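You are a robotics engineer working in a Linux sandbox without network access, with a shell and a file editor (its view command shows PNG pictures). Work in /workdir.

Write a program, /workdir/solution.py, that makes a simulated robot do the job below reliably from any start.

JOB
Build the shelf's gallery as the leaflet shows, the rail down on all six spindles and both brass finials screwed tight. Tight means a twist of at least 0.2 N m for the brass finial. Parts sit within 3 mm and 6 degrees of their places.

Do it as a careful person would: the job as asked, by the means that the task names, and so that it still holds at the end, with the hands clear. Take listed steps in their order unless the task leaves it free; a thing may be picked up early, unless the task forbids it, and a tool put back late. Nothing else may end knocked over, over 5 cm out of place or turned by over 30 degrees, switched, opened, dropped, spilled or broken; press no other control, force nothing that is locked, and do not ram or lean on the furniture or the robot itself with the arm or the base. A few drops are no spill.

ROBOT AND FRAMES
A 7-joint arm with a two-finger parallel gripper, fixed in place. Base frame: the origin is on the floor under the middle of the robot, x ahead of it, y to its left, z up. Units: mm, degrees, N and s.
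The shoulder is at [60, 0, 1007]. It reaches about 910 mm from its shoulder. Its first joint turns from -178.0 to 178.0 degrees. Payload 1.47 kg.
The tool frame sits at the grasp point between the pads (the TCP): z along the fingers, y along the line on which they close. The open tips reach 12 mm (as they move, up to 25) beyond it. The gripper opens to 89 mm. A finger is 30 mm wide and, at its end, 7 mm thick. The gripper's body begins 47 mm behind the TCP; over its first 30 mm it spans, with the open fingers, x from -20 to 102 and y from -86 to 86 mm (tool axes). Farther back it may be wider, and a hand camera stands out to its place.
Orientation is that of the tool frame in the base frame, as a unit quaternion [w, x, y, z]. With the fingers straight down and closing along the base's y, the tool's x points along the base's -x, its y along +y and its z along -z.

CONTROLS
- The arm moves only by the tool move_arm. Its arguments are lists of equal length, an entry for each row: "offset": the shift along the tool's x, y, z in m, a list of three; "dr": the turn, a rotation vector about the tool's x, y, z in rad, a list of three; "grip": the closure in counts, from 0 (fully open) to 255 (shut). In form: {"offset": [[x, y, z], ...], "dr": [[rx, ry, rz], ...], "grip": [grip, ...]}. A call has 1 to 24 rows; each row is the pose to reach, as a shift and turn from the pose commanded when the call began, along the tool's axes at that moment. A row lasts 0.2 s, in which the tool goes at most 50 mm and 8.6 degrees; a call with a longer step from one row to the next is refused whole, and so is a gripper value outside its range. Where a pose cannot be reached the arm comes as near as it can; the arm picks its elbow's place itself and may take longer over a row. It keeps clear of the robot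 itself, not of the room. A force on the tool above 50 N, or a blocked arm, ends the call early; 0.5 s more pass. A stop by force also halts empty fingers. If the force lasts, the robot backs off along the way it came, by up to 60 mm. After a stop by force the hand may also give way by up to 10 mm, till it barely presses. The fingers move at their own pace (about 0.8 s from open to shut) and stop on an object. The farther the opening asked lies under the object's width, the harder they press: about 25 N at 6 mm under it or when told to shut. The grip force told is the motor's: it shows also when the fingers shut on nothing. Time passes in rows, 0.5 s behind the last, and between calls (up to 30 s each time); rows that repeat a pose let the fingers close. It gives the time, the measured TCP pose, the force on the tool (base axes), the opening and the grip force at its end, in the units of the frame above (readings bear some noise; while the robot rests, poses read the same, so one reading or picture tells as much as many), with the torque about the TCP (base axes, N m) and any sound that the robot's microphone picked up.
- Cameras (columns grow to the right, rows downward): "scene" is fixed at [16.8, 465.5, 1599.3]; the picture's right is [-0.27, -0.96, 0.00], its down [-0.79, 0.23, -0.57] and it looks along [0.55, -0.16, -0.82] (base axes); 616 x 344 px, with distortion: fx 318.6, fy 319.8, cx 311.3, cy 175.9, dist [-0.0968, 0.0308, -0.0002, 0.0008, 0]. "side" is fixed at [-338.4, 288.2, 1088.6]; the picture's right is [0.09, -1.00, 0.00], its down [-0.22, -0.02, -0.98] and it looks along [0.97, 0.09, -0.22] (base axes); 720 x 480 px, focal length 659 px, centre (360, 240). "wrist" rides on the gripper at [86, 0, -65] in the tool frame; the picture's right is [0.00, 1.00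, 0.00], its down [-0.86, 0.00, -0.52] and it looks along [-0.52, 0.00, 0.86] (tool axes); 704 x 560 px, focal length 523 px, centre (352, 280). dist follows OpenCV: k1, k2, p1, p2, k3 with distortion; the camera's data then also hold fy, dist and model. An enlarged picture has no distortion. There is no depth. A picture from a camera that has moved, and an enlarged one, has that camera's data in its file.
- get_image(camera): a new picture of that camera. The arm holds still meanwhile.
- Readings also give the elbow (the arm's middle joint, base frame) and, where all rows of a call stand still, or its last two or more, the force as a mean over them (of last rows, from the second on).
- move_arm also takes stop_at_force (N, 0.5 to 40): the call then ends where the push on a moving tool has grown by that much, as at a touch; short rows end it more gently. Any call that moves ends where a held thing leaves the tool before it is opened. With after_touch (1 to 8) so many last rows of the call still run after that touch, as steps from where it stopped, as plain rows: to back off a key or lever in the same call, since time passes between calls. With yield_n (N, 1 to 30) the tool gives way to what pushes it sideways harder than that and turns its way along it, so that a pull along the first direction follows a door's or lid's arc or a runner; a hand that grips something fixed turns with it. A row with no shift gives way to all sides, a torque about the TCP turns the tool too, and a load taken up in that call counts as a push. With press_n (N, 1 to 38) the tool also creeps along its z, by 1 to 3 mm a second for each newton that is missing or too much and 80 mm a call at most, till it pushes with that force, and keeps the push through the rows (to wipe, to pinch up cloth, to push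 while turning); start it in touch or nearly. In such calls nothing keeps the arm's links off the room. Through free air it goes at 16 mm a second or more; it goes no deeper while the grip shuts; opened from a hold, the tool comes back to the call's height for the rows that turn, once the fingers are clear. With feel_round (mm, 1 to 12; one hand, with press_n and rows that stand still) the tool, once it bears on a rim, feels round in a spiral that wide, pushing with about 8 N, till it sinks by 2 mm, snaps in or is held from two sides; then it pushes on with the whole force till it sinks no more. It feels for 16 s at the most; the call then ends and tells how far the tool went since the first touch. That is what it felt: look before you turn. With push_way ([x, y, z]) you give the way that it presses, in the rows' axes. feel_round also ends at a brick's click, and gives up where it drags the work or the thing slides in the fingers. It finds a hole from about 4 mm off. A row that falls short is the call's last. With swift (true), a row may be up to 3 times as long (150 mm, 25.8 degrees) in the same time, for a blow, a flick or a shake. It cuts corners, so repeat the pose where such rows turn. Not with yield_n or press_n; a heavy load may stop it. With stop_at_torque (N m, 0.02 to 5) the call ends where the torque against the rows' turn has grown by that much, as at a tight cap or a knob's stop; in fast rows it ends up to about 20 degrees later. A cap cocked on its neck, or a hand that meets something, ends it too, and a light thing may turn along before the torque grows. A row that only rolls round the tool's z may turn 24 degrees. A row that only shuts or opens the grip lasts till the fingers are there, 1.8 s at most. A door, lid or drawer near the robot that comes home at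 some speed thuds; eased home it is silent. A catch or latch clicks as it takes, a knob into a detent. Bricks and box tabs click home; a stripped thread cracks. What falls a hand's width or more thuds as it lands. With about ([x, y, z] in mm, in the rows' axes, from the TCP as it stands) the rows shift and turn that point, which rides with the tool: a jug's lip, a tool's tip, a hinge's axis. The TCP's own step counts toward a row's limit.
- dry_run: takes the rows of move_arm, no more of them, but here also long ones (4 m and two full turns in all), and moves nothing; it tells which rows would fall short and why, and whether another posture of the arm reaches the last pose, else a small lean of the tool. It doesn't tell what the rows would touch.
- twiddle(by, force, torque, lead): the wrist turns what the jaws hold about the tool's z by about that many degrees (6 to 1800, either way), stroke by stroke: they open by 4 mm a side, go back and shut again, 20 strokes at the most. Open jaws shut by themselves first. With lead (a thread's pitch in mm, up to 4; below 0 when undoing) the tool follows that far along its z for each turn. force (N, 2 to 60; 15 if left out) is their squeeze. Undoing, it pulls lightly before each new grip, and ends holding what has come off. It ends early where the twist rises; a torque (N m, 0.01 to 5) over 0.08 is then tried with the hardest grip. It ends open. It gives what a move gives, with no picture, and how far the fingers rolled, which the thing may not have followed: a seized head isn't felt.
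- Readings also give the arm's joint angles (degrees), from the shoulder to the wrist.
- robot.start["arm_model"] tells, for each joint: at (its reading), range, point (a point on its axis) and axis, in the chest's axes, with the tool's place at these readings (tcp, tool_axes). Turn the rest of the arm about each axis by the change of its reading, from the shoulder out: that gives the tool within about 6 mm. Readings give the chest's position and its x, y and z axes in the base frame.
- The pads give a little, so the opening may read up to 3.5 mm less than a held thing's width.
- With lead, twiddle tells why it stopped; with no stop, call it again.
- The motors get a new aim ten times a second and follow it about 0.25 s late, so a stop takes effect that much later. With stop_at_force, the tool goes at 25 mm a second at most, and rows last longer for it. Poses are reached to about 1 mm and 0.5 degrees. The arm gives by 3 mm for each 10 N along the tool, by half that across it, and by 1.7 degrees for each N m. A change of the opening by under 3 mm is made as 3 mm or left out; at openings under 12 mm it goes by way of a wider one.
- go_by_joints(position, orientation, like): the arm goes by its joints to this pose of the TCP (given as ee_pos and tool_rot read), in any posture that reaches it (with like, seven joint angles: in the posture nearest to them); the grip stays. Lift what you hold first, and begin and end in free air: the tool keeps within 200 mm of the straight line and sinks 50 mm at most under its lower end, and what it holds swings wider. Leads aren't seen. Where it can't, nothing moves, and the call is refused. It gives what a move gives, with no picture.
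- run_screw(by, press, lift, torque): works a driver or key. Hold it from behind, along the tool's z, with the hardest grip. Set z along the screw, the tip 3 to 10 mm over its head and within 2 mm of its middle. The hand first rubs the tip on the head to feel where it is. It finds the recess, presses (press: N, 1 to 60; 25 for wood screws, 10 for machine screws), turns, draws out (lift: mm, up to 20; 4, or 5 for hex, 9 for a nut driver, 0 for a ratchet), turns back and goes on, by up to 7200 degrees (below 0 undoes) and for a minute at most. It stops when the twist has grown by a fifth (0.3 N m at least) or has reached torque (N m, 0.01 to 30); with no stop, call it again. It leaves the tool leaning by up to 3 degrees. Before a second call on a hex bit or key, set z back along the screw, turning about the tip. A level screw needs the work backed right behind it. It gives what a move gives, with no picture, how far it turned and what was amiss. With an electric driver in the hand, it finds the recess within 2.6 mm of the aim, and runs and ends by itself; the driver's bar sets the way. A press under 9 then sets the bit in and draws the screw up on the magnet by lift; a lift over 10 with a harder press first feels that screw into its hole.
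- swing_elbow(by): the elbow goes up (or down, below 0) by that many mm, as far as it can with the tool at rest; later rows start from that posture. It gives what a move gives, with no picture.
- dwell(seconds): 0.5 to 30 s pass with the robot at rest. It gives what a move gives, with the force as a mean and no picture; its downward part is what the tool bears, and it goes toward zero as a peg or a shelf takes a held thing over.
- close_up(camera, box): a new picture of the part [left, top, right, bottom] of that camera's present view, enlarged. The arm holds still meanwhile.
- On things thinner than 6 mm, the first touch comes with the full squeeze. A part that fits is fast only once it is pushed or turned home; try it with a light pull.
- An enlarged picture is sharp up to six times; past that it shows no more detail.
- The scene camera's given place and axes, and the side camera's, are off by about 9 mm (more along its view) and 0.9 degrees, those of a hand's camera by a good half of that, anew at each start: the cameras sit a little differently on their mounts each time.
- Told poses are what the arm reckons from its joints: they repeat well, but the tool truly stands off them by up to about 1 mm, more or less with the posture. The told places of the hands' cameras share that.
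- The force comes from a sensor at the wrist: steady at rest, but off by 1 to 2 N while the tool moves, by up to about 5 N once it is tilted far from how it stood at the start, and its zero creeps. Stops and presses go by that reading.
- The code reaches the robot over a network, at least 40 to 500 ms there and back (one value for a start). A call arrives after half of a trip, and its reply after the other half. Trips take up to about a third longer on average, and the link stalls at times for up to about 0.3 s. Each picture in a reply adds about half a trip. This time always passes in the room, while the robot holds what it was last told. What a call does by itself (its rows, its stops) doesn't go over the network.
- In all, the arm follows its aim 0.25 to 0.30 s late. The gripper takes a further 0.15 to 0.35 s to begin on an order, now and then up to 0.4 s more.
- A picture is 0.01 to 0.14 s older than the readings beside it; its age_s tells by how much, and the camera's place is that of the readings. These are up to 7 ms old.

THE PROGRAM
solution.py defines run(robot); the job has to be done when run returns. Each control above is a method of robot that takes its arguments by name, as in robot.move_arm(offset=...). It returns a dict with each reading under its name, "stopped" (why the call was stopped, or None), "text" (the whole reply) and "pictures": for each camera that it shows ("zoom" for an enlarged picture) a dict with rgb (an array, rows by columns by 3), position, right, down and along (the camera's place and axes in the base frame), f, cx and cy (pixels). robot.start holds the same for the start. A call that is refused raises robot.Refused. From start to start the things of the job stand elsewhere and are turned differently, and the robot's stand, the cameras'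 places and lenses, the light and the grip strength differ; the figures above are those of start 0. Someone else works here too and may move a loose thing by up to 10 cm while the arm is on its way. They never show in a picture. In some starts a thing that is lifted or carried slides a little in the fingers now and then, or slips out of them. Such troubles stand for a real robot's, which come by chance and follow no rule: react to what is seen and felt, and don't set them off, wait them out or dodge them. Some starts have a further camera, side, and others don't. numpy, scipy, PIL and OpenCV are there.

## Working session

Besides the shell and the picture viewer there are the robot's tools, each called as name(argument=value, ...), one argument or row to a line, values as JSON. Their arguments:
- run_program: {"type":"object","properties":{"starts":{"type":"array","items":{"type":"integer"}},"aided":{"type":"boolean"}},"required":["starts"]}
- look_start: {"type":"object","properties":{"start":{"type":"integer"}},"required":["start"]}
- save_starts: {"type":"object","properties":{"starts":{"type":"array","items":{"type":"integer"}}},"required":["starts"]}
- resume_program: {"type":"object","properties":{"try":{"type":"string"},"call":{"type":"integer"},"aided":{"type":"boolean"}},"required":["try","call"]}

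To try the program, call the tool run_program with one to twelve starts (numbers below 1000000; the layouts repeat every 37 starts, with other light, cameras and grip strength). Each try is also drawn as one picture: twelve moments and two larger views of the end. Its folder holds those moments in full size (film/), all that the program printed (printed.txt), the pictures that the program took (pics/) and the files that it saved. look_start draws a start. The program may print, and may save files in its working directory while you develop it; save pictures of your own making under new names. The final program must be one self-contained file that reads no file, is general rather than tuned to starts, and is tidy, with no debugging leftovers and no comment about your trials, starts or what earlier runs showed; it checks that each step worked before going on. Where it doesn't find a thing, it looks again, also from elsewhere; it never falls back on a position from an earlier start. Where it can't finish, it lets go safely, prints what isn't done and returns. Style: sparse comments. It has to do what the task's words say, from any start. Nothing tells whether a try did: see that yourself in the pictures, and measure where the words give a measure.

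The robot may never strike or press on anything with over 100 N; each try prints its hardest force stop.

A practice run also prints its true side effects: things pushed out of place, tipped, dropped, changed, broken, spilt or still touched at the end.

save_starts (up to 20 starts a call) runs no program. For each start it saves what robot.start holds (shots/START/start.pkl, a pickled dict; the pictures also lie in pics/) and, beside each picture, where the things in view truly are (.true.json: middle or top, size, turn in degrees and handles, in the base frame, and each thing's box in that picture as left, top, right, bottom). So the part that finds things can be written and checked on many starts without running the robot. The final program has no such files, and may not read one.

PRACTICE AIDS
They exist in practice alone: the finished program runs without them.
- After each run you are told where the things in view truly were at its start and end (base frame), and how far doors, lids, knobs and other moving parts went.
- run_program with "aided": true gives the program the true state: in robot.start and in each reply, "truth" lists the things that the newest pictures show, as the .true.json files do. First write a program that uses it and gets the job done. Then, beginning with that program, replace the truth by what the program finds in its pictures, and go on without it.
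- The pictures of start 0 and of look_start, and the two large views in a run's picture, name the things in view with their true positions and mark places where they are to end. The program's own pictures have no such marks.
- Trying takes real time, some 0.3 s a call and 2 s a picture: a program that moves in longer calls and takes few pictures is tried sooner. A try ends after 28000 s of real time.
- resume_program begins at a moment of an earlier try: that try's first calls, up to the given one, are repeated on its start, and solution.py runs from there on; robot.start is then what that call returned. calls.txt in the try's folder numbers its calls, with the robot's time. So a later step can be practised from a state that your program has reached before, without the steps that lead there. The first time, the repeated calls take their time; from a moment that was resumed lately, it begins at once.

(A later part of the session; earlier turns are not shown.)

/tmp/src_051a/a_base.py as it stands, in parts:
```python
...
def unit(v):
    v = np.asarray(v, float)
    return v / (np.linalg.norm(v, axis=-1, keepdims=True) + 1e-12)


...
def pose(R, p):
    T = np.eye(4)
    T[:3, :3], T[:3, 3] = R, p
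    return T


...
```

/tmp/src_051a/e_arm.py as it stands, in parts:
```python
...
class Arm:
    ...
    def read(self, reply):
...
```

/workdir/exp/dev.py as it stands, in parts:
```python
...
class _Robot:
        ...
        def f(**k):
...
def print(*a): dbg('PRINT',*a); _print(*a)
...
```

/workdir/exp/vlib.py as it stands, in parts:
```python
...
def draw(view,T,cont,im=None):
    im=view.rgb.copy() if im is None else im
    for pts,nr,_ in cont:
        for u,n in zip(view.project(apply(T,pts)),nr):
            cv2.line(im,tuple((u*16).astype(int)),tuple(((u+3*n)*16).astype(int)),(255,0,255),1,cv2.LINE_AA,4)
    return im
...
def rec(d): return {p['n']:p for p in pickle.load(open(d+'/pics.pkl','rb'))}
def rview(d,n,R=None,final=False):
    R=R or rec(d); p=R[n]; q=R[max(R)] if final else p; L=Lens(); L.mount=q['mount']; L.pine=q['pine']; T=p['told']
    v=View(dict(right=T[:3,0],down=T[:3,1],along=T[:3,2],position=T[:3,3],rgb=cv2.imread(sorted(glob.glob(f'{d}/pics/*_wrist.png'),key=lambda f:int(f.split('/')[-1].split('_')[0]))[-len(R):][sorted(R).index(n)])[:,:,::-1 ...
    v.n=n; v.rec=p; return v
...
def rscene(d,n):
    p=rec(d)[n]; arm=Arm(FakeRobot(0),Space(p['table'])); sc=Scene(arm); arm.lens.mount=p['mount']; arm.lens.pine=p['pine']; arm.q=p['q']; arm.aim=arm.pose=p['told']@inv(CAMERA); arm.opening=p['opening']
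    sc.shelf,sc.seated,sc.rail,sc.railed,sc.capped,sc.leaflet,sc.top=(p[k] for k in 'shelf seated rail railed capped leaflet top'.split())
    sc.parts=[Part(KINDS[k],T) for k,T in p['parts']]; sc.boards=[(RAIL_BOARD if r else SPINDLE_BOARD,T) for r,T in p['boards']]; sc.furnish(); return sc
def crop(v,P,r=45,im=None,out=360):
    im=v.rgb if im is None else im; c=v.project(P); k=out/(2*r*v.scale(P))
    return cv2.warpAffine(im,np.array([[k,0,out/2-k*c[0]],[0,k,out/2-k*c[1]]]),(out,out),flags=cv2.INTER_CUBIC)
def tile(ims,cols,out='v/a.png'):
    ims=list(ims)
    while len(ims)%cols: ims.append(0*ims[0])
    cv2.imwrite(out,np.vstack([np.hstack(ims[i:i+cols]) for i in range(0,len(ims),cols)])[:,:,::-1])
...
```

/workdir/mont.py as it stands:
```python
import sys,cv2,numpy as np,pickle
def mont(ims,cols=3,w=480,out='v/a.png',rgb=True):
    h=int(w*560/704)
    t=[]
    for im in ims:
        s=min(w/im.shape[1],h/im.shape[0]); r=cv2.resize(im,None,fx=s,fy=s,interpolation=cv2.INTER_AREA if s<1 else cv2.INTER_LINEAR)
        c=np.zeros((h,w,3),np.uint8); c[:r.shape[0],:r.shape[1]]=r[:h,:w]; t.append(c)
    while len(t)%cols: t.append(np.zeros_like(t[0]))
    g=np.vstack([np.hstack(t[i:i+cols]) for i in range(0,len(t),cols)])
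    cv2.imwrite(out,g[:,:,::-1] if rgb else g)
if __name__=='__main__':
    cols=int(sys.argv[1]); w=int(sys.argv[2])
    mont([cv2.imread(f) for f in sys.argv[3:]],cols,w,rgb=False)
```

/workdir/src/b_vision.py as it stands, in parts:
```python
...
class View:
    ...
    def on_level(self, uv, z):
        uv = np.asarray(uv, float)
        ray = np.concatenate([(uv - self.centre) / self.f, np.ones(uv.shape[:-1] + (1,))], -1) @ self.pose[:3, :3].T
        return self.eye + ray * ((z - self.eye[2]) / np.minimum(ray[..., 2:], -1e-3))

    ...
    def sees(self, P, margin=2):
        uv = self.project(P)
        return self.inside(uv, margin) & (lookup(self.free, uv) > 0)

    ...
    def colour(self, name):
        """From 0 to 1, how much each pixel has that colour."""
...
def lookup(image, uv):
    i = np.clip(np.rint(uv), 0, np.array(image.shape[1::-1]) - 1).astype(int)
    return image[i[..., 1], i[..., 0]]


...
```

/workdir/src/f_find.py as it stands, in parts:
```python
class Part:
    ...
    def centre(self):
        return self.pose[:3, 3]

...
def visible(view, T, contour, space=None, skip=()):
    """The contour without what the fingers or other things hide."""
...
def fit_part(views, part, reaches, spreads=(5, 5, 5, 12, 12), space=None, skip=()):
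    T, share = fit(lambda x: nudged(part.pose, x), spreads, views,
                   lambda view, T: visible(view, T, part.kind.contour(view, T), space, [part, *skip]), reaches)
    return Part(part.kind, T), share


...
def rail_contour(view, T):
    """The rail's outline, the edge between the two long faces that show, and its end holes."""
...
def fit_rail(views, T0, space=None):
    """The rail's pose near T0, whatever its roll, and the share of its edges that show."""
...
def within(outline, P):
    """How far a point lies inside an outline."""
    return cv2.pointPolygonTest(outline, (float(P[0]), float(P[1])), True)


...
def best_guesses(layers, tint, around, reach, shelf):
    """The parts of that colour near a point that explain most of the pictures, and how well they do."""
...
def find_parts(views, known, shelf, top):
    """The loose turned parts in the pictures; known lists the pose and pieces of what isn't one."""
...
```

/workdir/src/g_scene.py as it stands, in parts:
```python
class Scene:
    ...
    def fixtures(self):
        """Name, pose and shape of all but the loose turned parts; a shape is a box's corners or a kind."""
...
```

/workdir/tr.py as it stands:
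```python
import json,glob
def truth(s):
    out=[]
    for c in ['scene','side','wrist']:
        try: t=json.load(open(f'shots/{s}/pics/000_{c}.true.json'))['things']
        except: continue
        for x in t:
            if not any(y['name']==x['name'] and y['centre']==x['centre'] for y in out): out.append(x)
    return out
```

```bash
cd /workdir && ./sm 051 | cut -c1-400 && W=200 ./lg 051_start98 | grep -v "^#" | cut -c1-420 | head -90
```

```text
== 051_start107 END calls 380 pics 99 real 1588 cpu 103 rods:0 press:4 feel:0 restage:3 astray:0 high:158
296:the gallery is built|
== 051_start138 END calls 369 pics 97 real 1347 cpu 97 rods:2 press:3 feel:0 restage:2 astray:0 high:130
293:the gallery is built|
== 051_start145 END calls 377 pics 99 real 1460 cpu 126 rods:0 press:4 feel:0 restage:3 astray:0 high:168
296:the gallery is built|
== 051_start151 END calls 361 pics 96 real 1355 cpu 89 rods:0 press:2 feel:0 restage:2 astray:0 high:150
273:the gallery is built|
== 051_start159 END calls 381 pics 101 real 1465 cpu 124 rods:0 press:4 feel:1 restage:3 astray:0 high:124
302:the gallery is built|
== 051_start160 END calls 1447 pics 457 real 3687 cpu 906 rods:0 press:3 feel:0 restage:3 astray:16 high:200
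186:the arm was stopped: the held thing left the tool|506:it slipped out of the fingers|588:it does not show in the fingers|801:the arm was stopped: the held thing left the tool|899:the gallery is built|
== 051_start161 END calls 390 pics 100 real 1520 cpu 94 rods:0 press:6 feel:1 restage:3 astray:0 high:153
305:the gallery is built|
== 051_start162 END calls 367 pics 95 real 1421 cpu 85 rods:0 press:6 feel:0 restage:2 astray:0 high:138
277:the gallery is built|
== 051_start163 END calls 362 pics 96 real 1444 cpu 109 rods:0 press:2 feel:0 restage:2 astray:0 high:147
274:the gallery is built|
== 051_start164 END calls 413 pics 114 real 1531 cpu 144 rods:0 press:2 feel:0 restage:2 astray:0 high:124
181:it slipped out of the fingers|303:the gallery is built|
== 051_start165 END calls 388 pics 100 real 1547 cpu 107 rods:0 press:3 feel:1 restage:3 astray:0 high:128
305:the gallery is built|
== 051_start98 END calls 622 pics 288 real 3323 cpu 2104 rods:0 press:3 feel:1 restage:1 astray:0 high:119
13:the rail is not where it was|30:the rail is not where it was|46:the rail is not where it was|63:the rail is not where it was|79:the rail is not where it was|96:the rail is not where it was|112:the rail is not where it was|138:the white spindle has moved|179:no way to take the white spindle|197:the white spindle has moved|239:the white spindle is not where it was|241:not done: post 1 is not in i
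< calibrate (T[  2.7  -5.9 -10.2] z[ 0. -0.  1.] T[543.4 347.8 762.4] z[0. 0. 1.] 0.23)  
< fit_rail (T[486.8 254.5 764.1] z[ 0.02  0.02 -1.  ] 0.87)  22s
< take_stock None table 740.4 rail T[486.8 254.5 764.1] z[ 0.02  0.02 -1.  ] boards 3 leaflet True parts finial@[340.  621.2 762.8]/91 finial@[892.7  85.4 753.6]/77 white spindle@[707.6  95.3 789.3]/0
> survey
< track_shelf 0.78 share 0.78 d [4.81 0.18 0.85] r [ 0.    0.   -0.01] [33, 35, 37] 
< audit None seated [] railed False capped set() 
< fit_rail (T[486.8 254.6 764.6] z[0.02 0.02 1.  ] 0.74)  17s
< take_stock None table 740.4 rail T[486.8 254.6 764.6] z[0.02 0.02 1.  ] boards 3 leaflet True parts finial@[339.9 621.3 763.6]/89 finial@[892.2  85.5 754.5]/76 white spindle@[312.3 601.  789.4]/0 
> handle_rail
< fit_rail (T[486.7 254.2 763.2] z[-0.02 -0.02  1.  ] 0.57)  19s
! inspect_rail the rail is not where it was
! handle_rail the rail is not where it was
PRINT looking again: the rail is not where it was
> put_away
> survey
< track_shelf 0.78 share 0.78 d [ 5.17 -0.02  0.4 ] r [0.   0.   0.04] [65, 67, 69] 
< audit None seated [] railed False capped set() 
< fit_rail (T[486.8 254.4 764.4] z[-0.03 -0.04  1.  ] 0.79)  16s
< take_stock None table 740.4 rail T[486.8 254.4 764.4] z[-0.03 -0.04  1.  ] boards 3 leaflet True parts finial@[892.2  85.5 754.5]/76 finial@[339.9 621.1 762.6]/90 white spindle@[312.2 600.9 789.1]
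> survey
< track_shelf 0.82 share 0.82 d [ 4.88 -0.04  0.6 ] r [ 0.  0. -0.] [82, 84, 86] 
< audit None seated [] railed False capped set() 
< fit_rail (T[486.7 254.5 764.5] z[0. 0. 1.] 0.80)  3s
< take_stock None table 740.4 rail T[486.7 254.5 764.5] z[0. 0. 1.] boards 3 leaflet True parts finial@[339.9 621.2 763.1]/91 finial@[892.4  85.4 754.6]/76 white spindle@[707.6  95.5 789. ]/0 white 
> handle_rail
< fit_rail (T[486.6 254.1 763.4] z[ 0.  0. -1.] 0.52)  10s
! inspect_rail the rail is not where it was
! handle_rail the rail is not where it was
PRINT looking again: the rail is not where it was
> put_away
> survey
< track_shelf 0.80 share 0.80 d [ 4.98 -0.01  0.62] r [ 0.    0.   -0.05] [114, 116, 118] 
< audit None seated [] railed False capped set() 
< fit_rail (T[486.7 254.4 764.7] z[-0.01 -0.01  1.  ] 0.81)  
< take_stock None table 740.4 rail T[486.7 254.4 764.7] z[-0.01 -0.01  1.  ] boards 2 leaflet True parts finial@[892.4  85.4 754.6]/76 white spindle@[270.1 559.  788.4]/1 post@[806.8 112.7 779.2]/1 
> survey
< track_shelf 0.78 share 0.78 d [4.94 0.09 0.71] r [0.   0.   0.04] [128, 130, 132] 
< audit None seated [] railed False capped set() 
< fit_rail (T[486.8 254.4 764.6] z[0.01 0.01 1.  ] 0.79)  10s
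< take_stock None table 740.4 rail T[486.8 254.4 764.6] z[0.01 0.01 1.  ] boards 3 leaflet True parts white spindle@[270.1 559.  788.4]/1 post@[806.8 112.7 779.2]/1 white spindle@[835.  374.1 791. ]
> handle_rail
< fit_rail (T[486.7 254.2 763.4] z[0.01 0.01 1.  ] 0.58)  12s
! inspect_rail the rail is not where it was
! handle_rail the rail is not where it was
PRINT looking again: the rail is not where it was
> put_away
> survey
< track_shelf 0.82 share 0.82 d [ 5.15 -0.05  0.55] r [ 0.    0.   -0.03] [160, 162, 164] 
< audit None seated [] railed False capped set() 
< fit_rail (T[486.8 254.3 764.2] z[0.02 0.02 1.  ] 0.84)  11s
< take_stock None table 740.4 rail T[486.8 254.3 764.2] z[0.02 0.02 1.  ] boards 3 leaflet True parts white spindle@[270.1 559.  788.4]/1 post@[806.8 112.7 779.2]/1 white spindle@[835.  374.1 791. ]
> survey
< track_shelf 0.81 share 0.81 d [ 4.97 -0.05  0.75] r [0.   0.   0.01] [178, 180, 182] 
< audit None seated [] railed False capped set() 
< fit_rail (T[486.8 254.3 764.5] z[ 0. -0.  1.] 0.70)  12s
< take_stock None table 740.4 rail T[486.8 254.3 764.5] z[ 0. -0.  1.] boards 3 leaflet True parts white spindle@[270.1 559.  788.4]/1 white spindle@[835.  374.1 791. ]/7 white spindle@[707.7  95.3 
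> handle_rail
< fit_rail (T[486.6 254.1 763.3] z[ 0.02  0.02 -1.  ] 0.57)  10s
! inspect_rail the rail is not where it was
! handle_rail the rail is not where it was
PRINT looking again: the rail is not where it was
> put_away
> survey
< track_shelf 0.78 share 0.79 d [4.98 0.11 0.7 ] r [ 0.    0.   -0.02] [211, 213, 215] 
< audit None seated [] railed False capped set() 
< fit_rail (T[486.8 254.3 764.3] z[ 0. -0. -1.] 0.82)  11s
< take_stock None table 740.4 rail T[486.8 254.3 764.3] z[ 0. -0. -1.] boards 3 leaflet True parts white spindle@[270.1 559.  788.4]/1 white spindle@[835.  374.1 791. ]/7 finial@[339.9 621.3 762.8]/
> survey
< track_shelf 0.83 share 0.83 d [ 5.12 -0.02  0.71] r [ 0.    0.   -0.01] [229, 231, 233] 
< audit None seated [] railed False capped set() 
< fit_rail (T[486.9 254.3 764.1] z[0. 0. 1.] 0.73)  12s
< take_stock None table 740.4 rail T[486.9 254.3 764.1] z[0. 0. 1.] boards 3 leaflet True parts white spindle@[270.1 559.  788.4]/1 white spindle@[835.  374.1 791. ]/7 white spindle@[707.4  95.3 789
> handle_rail
< fit_rail (T[486.7 254.2 763.3] z[-0.01 -0.    1.  ] 0.58)  9s
! inspect_rail the rail is not where it was
! handle_rail the rail is not where it was
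PRINT looking again: the rail is not where it was
> put_away
> survey
< track_shelf 0.81 share 0.81 d [ 4.77 -0.04  0.57] r [0.   0.   0.03] [261, 263, 265] 
< audit None seated [] railed False capped set() 
< fit_rail (T[486.7 254.5 764.7] z[-0.01 -0.01  1.  ] 0.87)  
< take_stock None table 740.4 rail T[486.7 254.5 764.7] z[-0.01 -0.01  1.  ] boards 3 leaflet True parts white spindle@[270.1 559.  788.4]/1 white spindle@[835.  374.1 791. ]/7 white spindle@[312.2 
> survey
< track_shelf 0.82 share 0.82 d [5.01 0.07 0.76] r [ 0.    0.   -0.03] [278, 280, 282] 
< audit None seated [] railed False capped set() 
< fit_rail (T[486.7 254.5 764.4] z[0.02 0.02 1.  ] 0.79)  13s
< take_stock None table 740.4 rail T[486.7 254.5 764.4] z[0.02 0.02 1.  ] boards 3 leaflet True parts white spindle@[270.1 559.  788.4]/1 white spindle@[835.  374.1 791. ]/7 finial@[339.9 621.2 763.
> handle_rail
< fit_rail (T[486.6 254.2 763. ] z[-0.04 -0.04  1.  ] 0.58)  11s
```

```bash
cd /workdir && W=900 ./lg 051_start98 | sed -n '125,240p' | grep -v "^#" | cut -c1-330 | grep -v "audit\|track_shelf\|fit_rail" | head -70; cat > /tmp/a.py <<'E'
exec(open('exp/vlib.py').read())
d='runs/051_start98'; R=rec(d); ns=sorted(R)
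print(np.exp(R[ns[-1]]['pine'])-12)
k=[n for n in ns if n>50][:5]; print(k)
sc=rscene(d,k[0]); vs=[rview(d,n,R) for n in k]
rail,share=fit_rail(vs,sc.rail,sc.space); print(share)
ims=[draw(v,rail,visible(v,rail,rail_contour(v,rail),sc.space,['rail'])) for v in vs]
tile([cv2.resize(i,(469,373),interpolation=cv2.INTER_AREA) for i in [v.rgb for v in vs]+ims[:1]],3)
E
python3 /tmp/a.py
```

```text
< inspect_rail None T[486.6 254.2 763.2] z[0.01 0.01 1.  ] 31s
< rail_grasp (33.81 G(psi0 lean1 x0 z18 open36.0 w22))  
> survey
< take_stock None table 740.4 rail T[486.7 254.3 764.4] z[-0.02 -0.03 -1.  ] boards 3 leaflet True parts white spindle@[270.1 559.  788.4]/1 white spindle@[835.  374.1 791. ]/7 white spindle@[665.7  52.6 788.9]/0 finial@[339.9 621.2 762.9]/91 finial@[892.3  85.4 754.1]/76 white spindle@[312.  601.  789.4]/0 white spindle@[707.4 
> seat_next
< inspect white spindle@[269.8 559.  787.5]/0 share 0.30 d [-0.25 -0.02 -0.84] r [ 0.84 -0.22  0.  ] [426, 428] 24s
< grasp (4.41 G(psi0 lean0 x0 z16 open29.9 w16))  
! seat_next the white spindle has moved
PRINT looking again: the white spindle has moved
> put_away
> survey
< take_stock None table 740.4 rail T[486.7 254.5 764.6] z[0. 0. 1.] boards 2 leaflet True parts white spindle@[269.8 559.  787.5]/0 white spindle@[835.  374.1 791. ]/7 white spindle@[665.7  52.6 788.9]/0 finial@[892.3  85.4 754.1]/76 finial@[339.9 621.3 762.8]/91 white spindle@[707.4  95.3 788.8]/0 white spindle@[312.2 601.1 789
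> survey
< take_stock None table 740.4 rail T[486.8 254.5 764.5] z[-0.01 -0.    1.  ] boards 3 leaflet True parts white spindle@[269.8 559.  787.5]/0 white spindle@[835.  374.1 791. ]/7 white spindle@[665.7  52.6 788.9]/0 white spindle@[312.2 601.1 789. ]/1 finial@[340.  621.2 763.2]/91 finial@[892.1  85.1 754.5]/74 white spindle@[707.5 
> seat_next
< inspect white spindle@[312.  601.5 787.8]/0 share 0.70 d [-0.2   0.34 -1.21] r [-0.03 -0.44  0.  ] [474, 476] 26s
< grasp (10.81 G(psi0 lean0 x0 z16 open29.9 w16))  
hover fit share 0.83 d [0.52 0.81 1.23] r [-0.56  0.29  0.  ] [479]
route [37, 119, 119, 44] turn 33
< measure_hold False share 0.59 d [1.18 0.08 0.11] r -0.5 v487 
standing white spindle 2.91 share 0.96 d [-0.71  1.1   2.91] r [-0.91 -0.54 -0.  ] [494]
> seat_next
< inspect white spindle@[836.3 374.8 787. ]/8 share 0.08 d [ 0.83  0.73 -4.07] r [-1.2  -0.22  0.  ] [497, 501] 6s
< grasp (inf None)  
> restage white spindle@[836.3 374.8 787. ]/8 0
< grasp (inf None)  
! restage no way to take the white spindle
! seat_next no way to take the white spindle
PRINT looking again: no way to take the white spindle
> put_away
> survey
< take_stock None table 740.4 rail T[486.8 254.4 764.8] z[-0.02 -0.02  1.  ] boards 2 leaflet True parts white spindle@[269.8 559.  787.5]/0 white spindle@[836.3 374.8 787. ]/8 white spindle@[665.7  52.6 788.9]/0 finial@[892.1  85.1 754.5]/74 finial@[341.  619.3 763.6]/89 white spindle@[707.4  95.5 789.3]/0 45s
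> survey
< take_stock None table 740.4 rail T[486.6 254.3 765.1] z[0.02 0.03 1.  ] boards 3 leaflet True parts white spindle@[269.8 559.  787.5]/0 white spindle@[836.3 374.8 787. ]/8 white spindle@[665.7  52.6 788.9]/0 finial@[341.  619.3 762.8]/91 finial@[892.3  85.2 753.5]/77 white spindle@[707.3  95.3 789.3]/0 93s
> seat_next
< inspect white spindle@[664.7  53.8 790.4]/0 share 0.29 d [-0.93  1.17  1.6 ] r [-0.73 -0.13  0.  ] [540, 542] 19s
< grasp (3.11 G(psi0 lean0 x0 z16 open29.9 w16))  
! seat_next the white spindle has moved
PRINT looking again: the white spindle has moved
> put_away
> survey
< take_stock None table 740.4 rail T[486.9 254.5 764.4] z[0.   0.01 1.  ] boards 3 leaflet True parts white spindle@[269.8 559.  787.5]/0 white spindle@[836.3 374.8 787. ]/8 white spindle@[664.7  53.8 790.4]/0 white spindle@[707.5  95.  788.2]/0 finial@[341.1 619.5 762.8]/92 finial@[892.4  85.3 754.2]/79 61s
> survey
< take_stock None table 740.4 rail T[486.8 254.3 764.5] z[-0.02 -0.02 -1.  ] boards 3 leaflet True parts white spindle@[269.8 559.  787.5]/0 white spindle@[836.3 374.8 787. ]/8 white spindle@[664.7  53.8 790.4]/0 white spindle@[707.5  95.  788.2]/0 finial@[341.  619.3 763.1]/91 finial@[892.7  85.2 753.9]/74 85s
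> seat_next
< inspect white spindle@[707.3  94.7 787.4]/0 share 0.53 d [-0.27 -0.36 -0.81] r [-0.37 -0.11  0.  ] [589, 592] 23s
< grasp (11.13 G(psi0 lean0 x0 z16 open29.9 w16))  
hover fit share 0.47 d [ 0.6   0.14 -0.03] r [0.66 1.11 0.  ] [596]
route [36, 119, 119, 44] turn 16
< measure_hold False share 0.67 d [ 3.41 -0.25 -0.54] r 0.4 v604 
< measure_hold False share 0.61 d [ 0.07 -0.03 -0.03] r -0.6 v610 
standing white spindle 2.91 share 0.42 d [0.52 0.82 2.91] r [-2.53  1.87 -0.  ] [617]
> seat_next
! inspect the white spindle is not where it was
! seat_next the white spindle is not where it was
PRINT looking again: the white spindle is not where it was
> put_away
PRINT not done: post 1 is not in its place; green spindle 3 is not in its place; white spindle 4 is not in its place; white spindle 5 is not in its place; green spindle 6 is not in its place; post 8 is not in its place; the rail is not down; finial 1 is not tight; finial 2 is not tight
END calls 622 pics 288 real 3323 cpu 2104
[235.66 205.32 163.68]
[51, 53, 55, 57, 59]
0.5878136200716846
```

View /workdir/v/a.png

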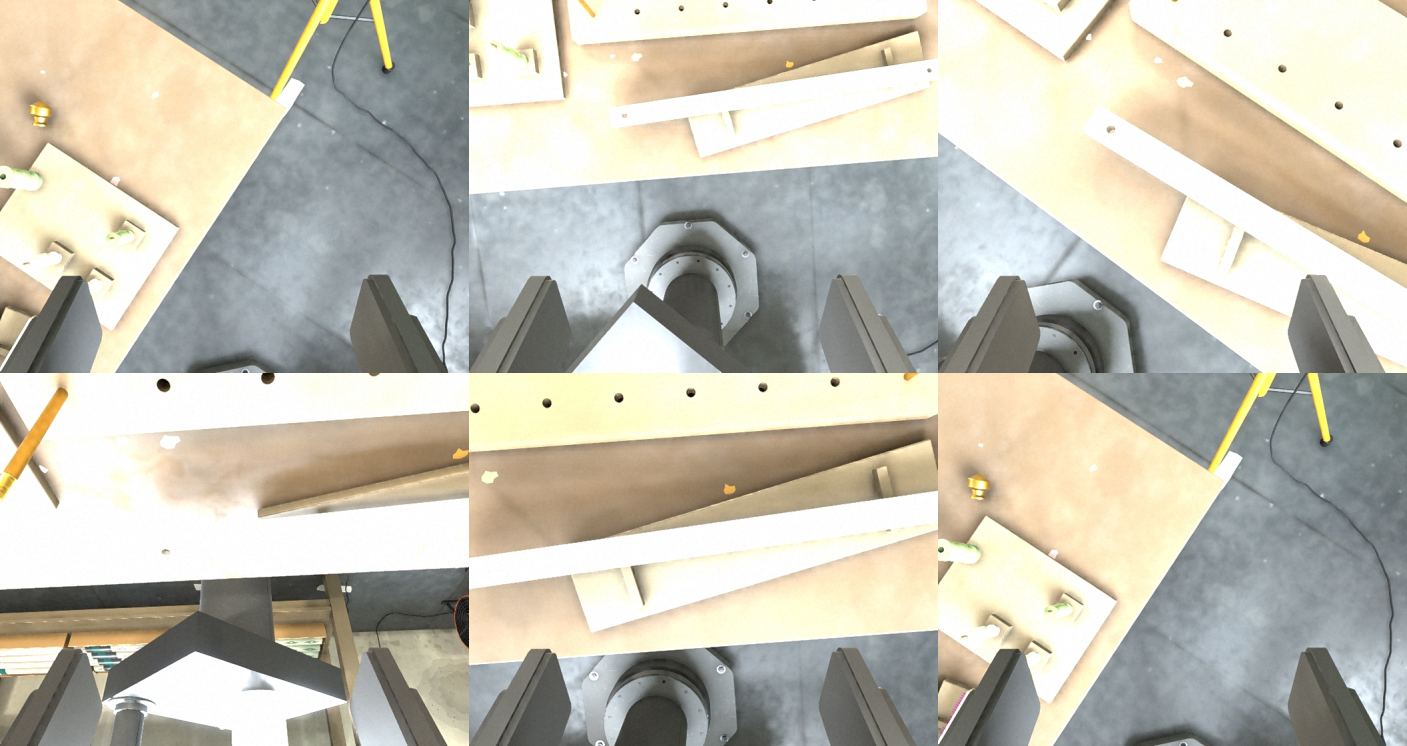

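```bash
cd /workdir && cat src/e_arm.py && cat > /tmp/a.py <<'E'
exec(open('exp/vlib.py').read())
d='runs/051_start98'; R=rec(d); ns=sorted(R)
k=[426,428]+[min(n for n in ns if n>428)]+[474,476,479,540,542]+[min(n for n in ns if n>542)]+[589,592,596]
vs=[rview(d,n,R) for n in k]
for v in vs: print(v.n,v.eye,v.pose[:3,2],v.rgb.mean().round())
tile([cv2.resize(v.rgb,(352,280),interpolation=cv2.INTER_AREA) for v in vs],3)
E
python3 /tmp/a.py
```

```text
class Trouble(Exception):
    """A step didn't work; the caller looks again and retries."""


def downward(p, camera_bearing, tilt=0):
    """A tool pose with the fingers down and the camera toward a bearing; tilt raises the camera's side."""
    x = heading(camera_bearing)
    return pose(np.column_stack([x, np.cross(x, UP), -UP]) @ turn([0, 1, 0], tilt), p)


class Arm:
    FULL = 88.8

    def __init__(self, robot, space):
        self.robot, self.space = robot, space
        self.model = Kinematics(robot.start)
        self.lens = Lens()
        self.load = None
        self.read(robot.start)
        self.aim = self.pose.copy()
        self.counts = self.counts_for(self.opening)

    def read(self, reply):
        w, x, y, z = reply['tool_rot']
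        self.pose = pose(Rotation.from_quat([x, y, z, w]).as_matrix(), reply['ee_pos'])
        self.q = np.array(reply['joint angles'], float)
        self.opening = float(reply['width'])
        self.force, self.torque = np.array(reply['wrist_force']), np.array(reply['ft_torque'])
        self.stopped = reply.get('stopped') or ''
        self.text = reply['text']

    def counts_for(self, opening):
        return int(np.clip(round((self.FULL - opening) / 0.3483), 0, 255))

    def look(self):
        return View(self.robot.get_image(camera='wrist')['pictures']['wrist'], self.lens, self.opening, self.load)

    def rows(self, poses, counts=None, **options):
        """Runs through the poses; returns whether the call ran to its end."""
        counts = counts or [self.counts] * len(poses)
        steps = [inv(self.aim) @ T for T in poses]
        self.read(self.robot.move_arm(offset=[(D[:3, 3] / 1000).tolist() for D in steps],
                                      dr=[rotvec(D[:3, :3]).tolist() for D in steps], grip=counts, **options))
        self.counts = counts[-1]
        miss, twist = gap(self.pose, poses[-1])
        short = max(gap(self.aim, poses[-1])) > 0.01 and (miss > 2.5 + 0.35 * norm(self.force) or twist > 2 + 2 * norm(self.torque))
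        if 'press_n' in options or 'yield_n' in options:
            self.settle()
        elif self.stopped or short:
            path = [self.aim] + list(poses)
            path = [blend(A, B, t) for A, B in zip(path, path[1:]) for t in np.linspace(0, 1, 21)]
            self.settle()
            nearest = min(path, key=lambda T: np.dot(gap(T, self.aim), (1, 1)))
            if np.dot(gap(nearest, self.aim), (1, 1)) < 2.5:
                self.aim = nearest
            self.stopped = self.stopped or 'fell short' * (miss > 6 or twist > 4)
        else:
            self.aim = poses[-1].copy()
        return not self.stopped

    def settle(self):
        """Takes the commanded pose from the readings, allowing for how far the arm gives."""
        z = self.pose[:3, 2]
        push = self.force if norm(self.force) > 3 else np.zeros(3)
        self.aim = shifted(self.pose, -0.15 * (push + (push @ z) * z))

    def line(self, T, step=25, **options):
        distance, twist = gap(self.aim, T)
        n = max(1, math.ceil(distance / step), math.ceil(twist / 7))
        return self.follow([blend(self.aim, T, (i + 1) / n) for i in range(n)], **options)

    def follow(self, poses, **options):
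        return all(self.rows(poses[i:i + 24], **options) for i in range(0, len(poses), 24))

    def touch(self, T, force=4.0, gently=10):
        """Goes toward T, slowly over the last millimetres; returns whether it met something on the way."""
        distance, twist = gap(self.aim, T)
        gently = min(gently, distance)
        left = np.concatenate([np.linspace(distance, gently, math.ceil((distance - gently) / 5) + 1)[1:],
                               np.linspace(gently, 0, max(math.ceil(gently / 1.5), math.ceil(twist / 7)) + 1)[1:]])
        if self.follow([blend(T, self.aim, d / max(distance, 1e-6)) for d in left], stop_at_force=force):
            return False
        if 'force' not in self.stopped:
            raise Trouble('the arm was stopped: ' + self.stopped)
        return True

    def go(self, T, step=25):
        if not self.line(T, step):
            raise Trouble('the arm was stopped: ' + self.stopped)

    def press(self, **options):
        """Pushes down lightly and gives way sideways, so that a chamfer can guide what is held."""
        self.rows([self.aim] * 10, press_n=6, push_way=(-self.aim[2, :3]).tolist(), **(options or {'yield_n': 1}))

    def twiddle(self, by, **options):
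        self.read(self.robot.twiddle(by=by, **options))
        self.settle()
        self.counts = self.counts_for(self.opening)

    def open_to(self, opening):
        if self.counts != self.counts_for(opening):
            self.rows([self.aim] * 2, [self.counts_for(opening)] * 2)

    def strain(self, q):
        """How awkward postures are."""
        q = np.atleast_2d(q)
        over = np.maximum(np.abs(q - [0, 20, 0, 95, 0, 55, 0]) - [95, 60, 40, 55, 70, 65, 125], 0)
        return 0.3 * np.abs(q[:, 2]) + 0.1 * np.abs(q[:, 4]) + over @ [4, 1, 1, 3, 1, 1.5, 1.5]

    def posture(self, T, near=None, fine=False):
        """The best posture for a pose and its cost, or None."""
        Q = self.model.postures(T, np.arange(-172, 173, 1.0 if fine else 4.0))
        Q = Q[(Q[:, 3] > 30) & (np.abs(Q[:, 2]) < 110) & (np.abs(Q[:, 4]) < 120) & (Q[:, 5] > -50)]
        if not len(Q):
            return None, math.inf
        cost = self.strain(Q)
        rank = cost if near is None else 0.3 * cost + np.abs(Q - near).sum(1)
        return Q[np.argmin(rank)], cost[np.argmin(rank)]

    def reachable(self, poses):
        """The cost of passing through the poses in one posture."""
        q, worst = self.posture(poses[0])
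        for T in poses[1:]:
            if q is None:
                break
            last, (q, cost) = q, self.posture(T, q)
            worst = math.inf if q is None or np.abs(q - last).max() > 50 else max(worst, cost)
        return worst

    def lowest(self, T, opening=None):
        """The height of the hand's lowest point: with the given opening, or as it is and with its load."""
        points = hand_corners(opening or self.opening)
        if opening is None and self.load is not None:
            points = np.vstack([points, self.load])
        return (points @ T[2, :3]).min() + T[2, 3]

    def raised(self, q, height):
        T = self.model.frames(q)[0, -1]
        rise = height - self.lowest(T)
        if rise < 5:
            return q
        for back in (0, 30, 70, 130):
            up, _ = self.posture(shifted(T, rise * UP - back * unit(flat(T[:3, 3] - self.model.shoulder))), q, True)
            if up is not None:
                return up
        return q

    def room(self, a, b, margin, goal):
        """Whether the straight way in joint angles from a to b stays clear; less is asked near where the arm is, and near its goal."""
        distance, twist = gap(*self.model.frames(np.array([a, b]))[:, -1])
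        n = int(distance / 15 + twist / (3 if self.load is not None else 7) + np.abs(a - b).max() / 10) + 2
        ends = [(T, self.space.hand_clearance(T, self.opening, load=self.load)) for T in self.model.frames(np.array([self.q, goal]))[:, -1]]
        for F in self.model.frames(np.linspace(a, b, n)):
            need = min([margin] + [clear - 2 + 0.2 * sum(gap(T, F[-1])) for T, clear in ends])
            if self.space.hand_clearance(F[-1], self.opening, load=self.load) < need or self.space.arm_clearance(F) < 0:
                return False
        return True

    def route(self, goal):
        ends = self.model.frames(np.array([self.q, goal]))[:, -1]
        distance, twist = gap(*ends)
        if distance < 70 and np.abs(goal - self.q).max() < 50 and self.room(self.q, goal, 12, goal):
            return [goal]
        heights = (115, 150, 200, 290) if self.load is None else (28, 40, 55, 70, 85, 100, 120, 150, 200, 290)
        stages = {}
        # The lowest way that is clear; a degree of lift at the shoulder raises its middle by about 15 mm.
        for height, lift in sorted(box(heights, (0, 3, 7, 15, 30), [0])[:, :2].tolist(), key=lambda o: o[0] + 16 * o[1]):
            if height not in stages:
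                a, b = (self.raised(q, self.space.table + height) for q in (self.q, goal))
                stages[height] = [a, b] if self.room(self.q, a, 3, goal) and self.room(b, goal, 3, goal) else []
            way = stages[height]
            if way and lift:
                way = [way[0], np.mean(way, 0) - [0, lift, 0, 0, 0, lift, 0], way[1]]
            if way and all(self.room(a, b, 12, goal) for a, b in zip(way, way[1:])):
                return way + [goal]
        raise Trouble('no clear way for the arm')

    def by_joints(self, q, T=None):
        """Goes straight in joint angles to a posture; returns False if the robot declines."""
        T = self.model.frames(q)[0, -1] if T is None else T
        x, y, z, w = Rotation.from_matrix(T[:3, :3]).as_quat()
        try:
            self.read(self.robot.go_by_joints(position=T[:3, 3].tolist(), orientation=[w, x, y, z], like=q.tolist()))
        except self.robot.Refused:
            return False
        self.aim = T.copy()
        reason = self.stopped
        if reason or gap(self.pose, T)[0] > 2.5:
            self.read(self.robot.dwell(seconds=0.5))
        if reason or gap(self.pose, T)[0] > 4:
            self.settle()
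            raise Trouble('the arm was stopped: ' + (reason or 'fell short'))
        return True

    def leg(self, a, b, T=None):
        """Goes from posture a to b; where the joints can't, the tool takes the same way by rows."""
        if np.abs(self.q - a).max() < 10 or self.room(self.q, b, 12, b):
            if self.by_joints(b, T) or self.by_joints((self.q + b) / 2) and self.by_joints(b, T):
                return
            a = self.q
        way = list(self.model.frames(np.linspace(a, b, int(np.abs(b - a).max() / 20) + 2))[1:, -1])
        for P in way if T is None else way[:-1] + [T]:
            self.go(P)

    def rise(self, height):
        self.leg(self.q, self.raised(self.q, self.space.table + height))

    def travel(self, T):
        """Goes to a pose through free air, over the things on the table."""
        goal, _ = self.posture(T, fine=True)
        if goal is None:
            raise Trouble('out of reach')
        last = self.q
        for q in self.route(goal)[:-1]:
            if np.abs(q - last).max() > 1 and np.abs(q - goal).max() > 1e-6:
                self.leg(last, q)
                last = q
        self.leg(last, goal, T)

    def aimed(self, P, distance, camera_bearing, tilt):
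        """The tool pose from which the camera has P in the middle of its picture."""
        T = downward(np.zeros(3), camera_bearing, tilt)
        return shifted(T, P - apply(T @ CAMERA @ self.lens.mount, [0, -0.06 * distance, distance]))

    def viewpoint(self, points, distance, skip=(), apart=(), side=None):
        """A pose to see the points from: at an angle to the eyes in apart, or as near to a given side as may be."""
        P = points.mean(0)
        options = []
        for swing in range(-180, 180, 20):
            for tilt in (-20, -5, 10, 25, 40, 55, 65):
                for far in (distance, distance * 1.35):
                    T = self.aimed(P, far, bearing(self.aim[:3, 0]) + swing, tilt)
                    eye = apply(T, CAMERA[:3, 3])
                    cost = abs(angle(eye - P, UP) - 30) if side is None else 2 * angle(eye - P, side)
                    cost += 0.1 * abs(swing) + (far - distance) / 4 + sum(3 * max(0, 38 - angle(eye - P, e - P)) for e in apart)
                    options.append((cost, T, eye))
        best, least = None, math.inf
        for cost, T, eye in sorted(options, key=lambda o: o[0]):
            if cost >= least:
                break
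            cost += 0.5 * self.posture(T)[1]
            if cost < least and self.space.hand_clearance(T, self.opening, load=self.load) > 20:
                cost += 150 * self.space.hidden(eye, points, skip).mean()
                if cost < least:
                    best, least = T, cost
        if best is None:
            raise Trouble('no place to look from')
        return best
426 [361.05 638.19 974.37] [-0.44 -0.39 -0.81] 201.0
428 [209.6  661.37 974.14] [ 0.31 -0.5  -0.81] 207.0
431 [298.29 651.67 929.31] [-0.12 -0.5  -0.86] 221.0
474 [397.79 685.75 974.36] [-0.41 -0.42 -0.81] 210.0
476 [411.53 533.02 975.05] [-0.48  0.34 -0.81] 216.0
479 [364.55 683.67 929.19] [-0.25 -0.45 -0.86] 218.0
540 [762.25 123.86 974.59] [-0.47 -0.34 -0.81] 174.0
542 [614.56 159.41 974.95] [ 0.26 -0.53 -0.81] 187.0
546 [762.13  51.37 931.4 ] [-0.51 -0.   -0.86] 194.0
589 [747.03 209.1  974.54] [-0.19 -0.56 -0.81] 188.0
592 [674.27   0.1  984.63] [ 0.14  0.38 -0.91] 218.0
596 [802.1  118.48 927.87] [-0.5  -0.14 -0.86] 200.0
```

View /workdir/v/a.png

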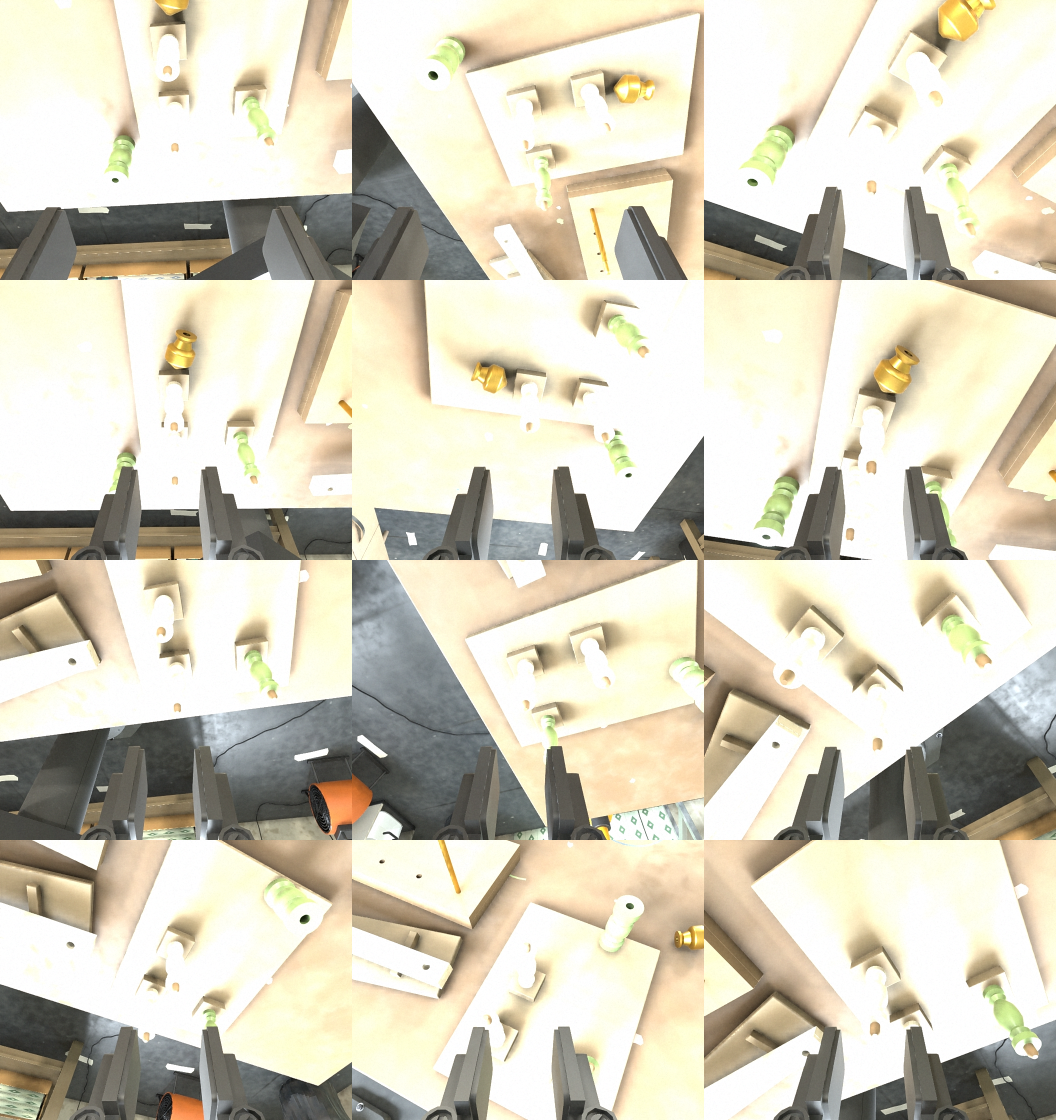

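```bash
cd /workdir && cat > /tmp/a.py <<'E'
exec(open('exp/vlib.py').read())
ims=[]
for d in ['runs/051_start98','runs/051_start138','runs/051_start151','runs/046_start78']:
    R=rec(d); ns=sorted(R); top=R[ns[-1]]['top']
    N=40; S=np.zeros((N,N)); C=np.zeros((N,N)); B=np.zeros((N,N)); worst=[]
    for n in ns[:140]+ns[-40:]:
        v=rview(d,n,R,True)
        uv=np.stack(np.meshgrid(np.arange(8,704,16),np.arange(8,560,16)),-1).reshape(-1,2).astype(float)
        P=v.on_level(uv,745); ok=np.array([within(top,p)>10 for p in P])&(lookup(v.free,uv)>0)
        if not ok.any(): continue
        ray=unit(P-v.eye)[ok]; px=lookup(v.rgb,uv)[ok]
        i=((ray[:,:2]+1)*N/2).astype(int)
        np.add.at(S,(i[:,0],i[:,1]),px[:,2]); np.add.at(C,(i[:,0],i[:,1]),1); np.add.at(B,(i[:,0],i[:,1]),px[:,2]>240)
        worst.append((px[:,2]>240).mean())
    print(d,np.percentile(worst,[10,50,90,100]))
    for A in (S/np.maximum(C,1),255*B/np.maximum(C,1)):
        im=cv2.applyColorMap(A.astype(np.uint8),cv2.COLORMAP_JET)[:,:,::-1].copy(); im[C<3]=0
        ims.append(cv2.resize(im[::-1,::-1],(280,280),interpolation=cv2.INTER_NEAREST))
tile(ims[::2]+ims[1::2],4)
E
python3 /tmp/a.py
```

```text
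runs/051_start98 [0.11 0.2  0.51 0.9 ]
runs/051_start138 [0.   0.   0.   0.01]
runs/051_start151 [0.   0.   0.   0.01]
runs/046_start78 [0.   0.01 0.07 0.15]
```

View /workdir/v/a.png

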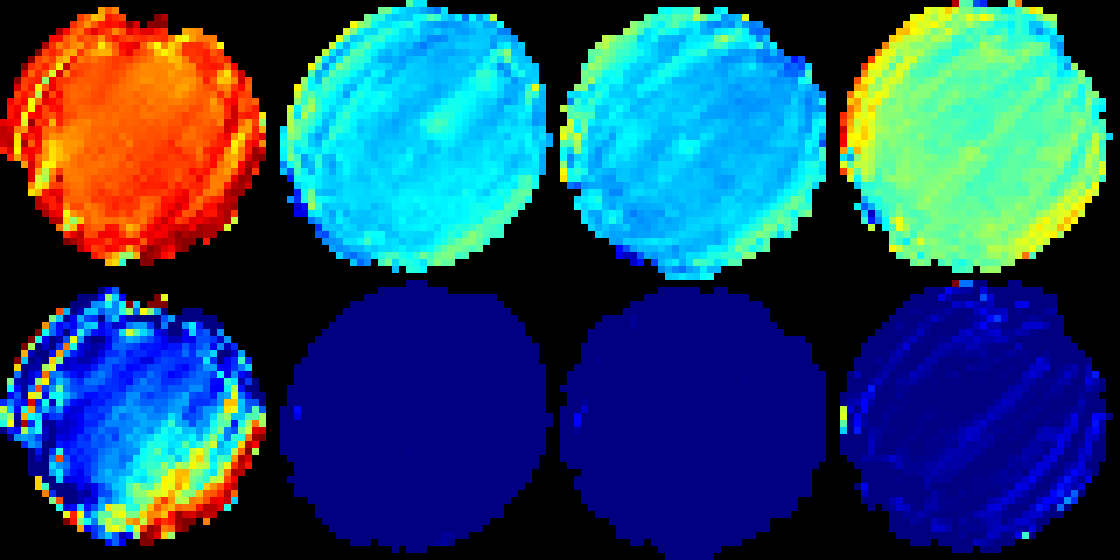

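```bash
cd /workdir && cp -r src /tmp/src_052a && cat > /tmp/a.py <<'E'
exec(open('exp/vlib.py').read())
d='runs/051_start98'; R=rec(d); ns=sorted(R)
k=[n for n in ns if 64<n<82][:9]; print(k)
sc=rscene(d,k[0]); vs=[rview(d,n,R,True) for n in k]
known = [(T, shape.rough if isinstance(shape, Kind) else [shape]) for name, T, shape in sc.fixtures() if name != 'shelf' and name[0] != 'board']
_bg=best_guesses
def identify(views, layers, tint, around, shelf):
    options = best_guesses(layers, tint, around, 40, shelf)
    options = options and best_guesses(layers, tint, options[0][0].centre, 10, shelf)
    fits = [(*fit_part(views, part, (4, 2, 1.2)), quality) for part, quality in options]
    if tint!='white': print(tint,around,[(p.kind.name,p.centre.round().tolist(),round(float(s),2),round(float(q),2)) for p,s,q in fits[:2]])
    fits = [(share + 0.3 * quality - part.unrest, part) for part, share, quality in fits
            if share > (0.38 if tint == 'brass' else 0.5) + 1.2 * max(0, 0.35 - quality)]
    return max(fits, key=lambda f: f[0])[1] if fits else None
t=time.time(); P=find_parts(vs,known,sc.shelf,sc.top); print(time.time()-t)
for p in P: print(p.kind.name,p.centre)
ims=[]
for c in ([318,509,787],[714,3,787],[190,565,768],[835,374,791]):
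    c=np.array(c,float); sel=[v for v in vs if v.sees(c,20)][:3]
    for v in sel+[None]*(3-len(sel)):
        ims+=[crop(v,c,50,out=200),crop(v,c,50,(np.dstack([v.colour('white'),np.maximum(v.colour('green'),v.colour('white')),v.colour('white')])*255).astype(np.uint8),200)] if v else [np.zeros((200,200,3),np.uint8)]*2
tile(ims,6)
E
python3 /tmp/a.py
```

```text
[65, 67, 69, 71, 74, 76, 78, 80]
green [318.58 510.36 776.26] []
green [197.73 566.37 776.26] []
green [804.53 119.21 776.26] []
green [712.3   10.66 776.26] []
green [414.74 422.15 776.26] []
brass [342.14 622.56 756.26] [('finial', [340.0, 621.0, 763.0], 0.84, 0.44), ('finial', [340.0, 621.0, 763.0], 0.84, 0.42)]
brass [893.31  87.   756.26] [('finial', [892.0, 85.0, 757.0], 0.67, 0.41), ('finial', [892.0, 85.0, 756.0], 0.64, 0.4)]
brass [ 788.67 -201.04  756.26] []
brass [ 809.46 -215.72  756.26] []
brass [975.75 -93.79 756.26] [('finial', [991.0, -140.0, 763.0], 0.48, 0.26), ('finial', [997.0, -140.0, 752.0], 0.47, 0.25)]
brass [ 902.86 -158.97  756.26] []
brass [532.73 265.39 756.26] []
50.67254900932312
finial [339.94 621.09 762.67]
finial [891.53  85.16 756.78]
white spindle [312.21 600.9  789.07]
white spindle [707.33  95.16 789.36]
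```

View /workdir/v/a.png

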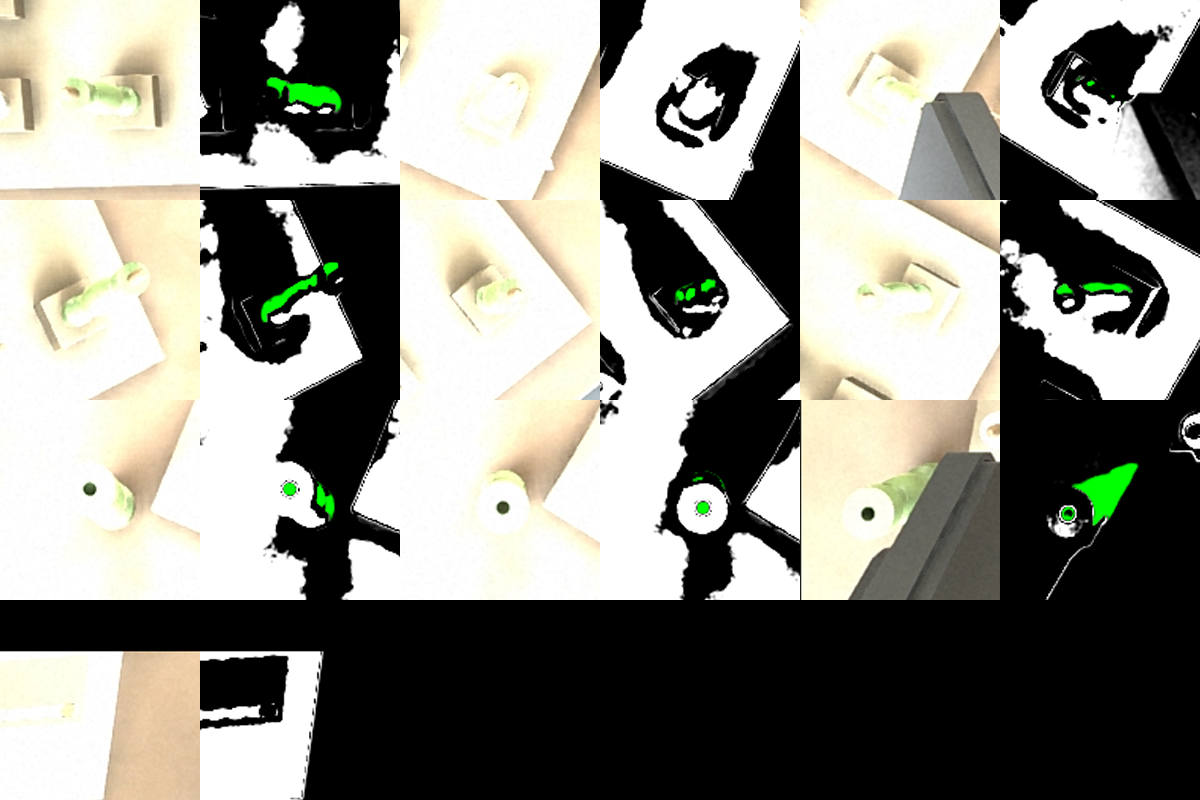

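```bash
cd /workdir && cp solution.py /tmp/solution_051.py && grep -n "" runs/051_start98/calls.txt | sed -n '424,432p'; cat > solution.py <<'E'
import numpy as np, cv2
def run(robot):
    ims=[robot.get_image(camera='wrist')['pictures']['wrist']['rgb']]
    ims.append(robot.close_up(camera='wrist',box=[220,60,484,400])['pictures']['zoom']['rgb'])
    robot.dwell(seconds=5)
    ims.append(robot.get_image(camera='wrist')['pictures']['wrist']['rgb'])
    ims.append(robot.get_image(camera='scene')['pictures']['scene']['rgb'])
    cv2.imwrite('both.png',np.hstack([cv2.resize(np.asarray(i),(int(i.shape[1]*300/i.shape[0]),300),interpolation=cv2.INTER_AREA) for i in ims])[:,:,::-1])
E
```

```text
424:424 1060.1 s get_image
425:425 1092.5 s go_by_joints
426:426 1092.7 s get_image
427:427 1095.2 s go_by_joints
428:428 1095.4 s get_image
429:429 1106.9 s move_arm
430:430 1109.4 s go_by_joints
431:431 1109.6 s get_image
432:432 1112.6 s move_arm
```

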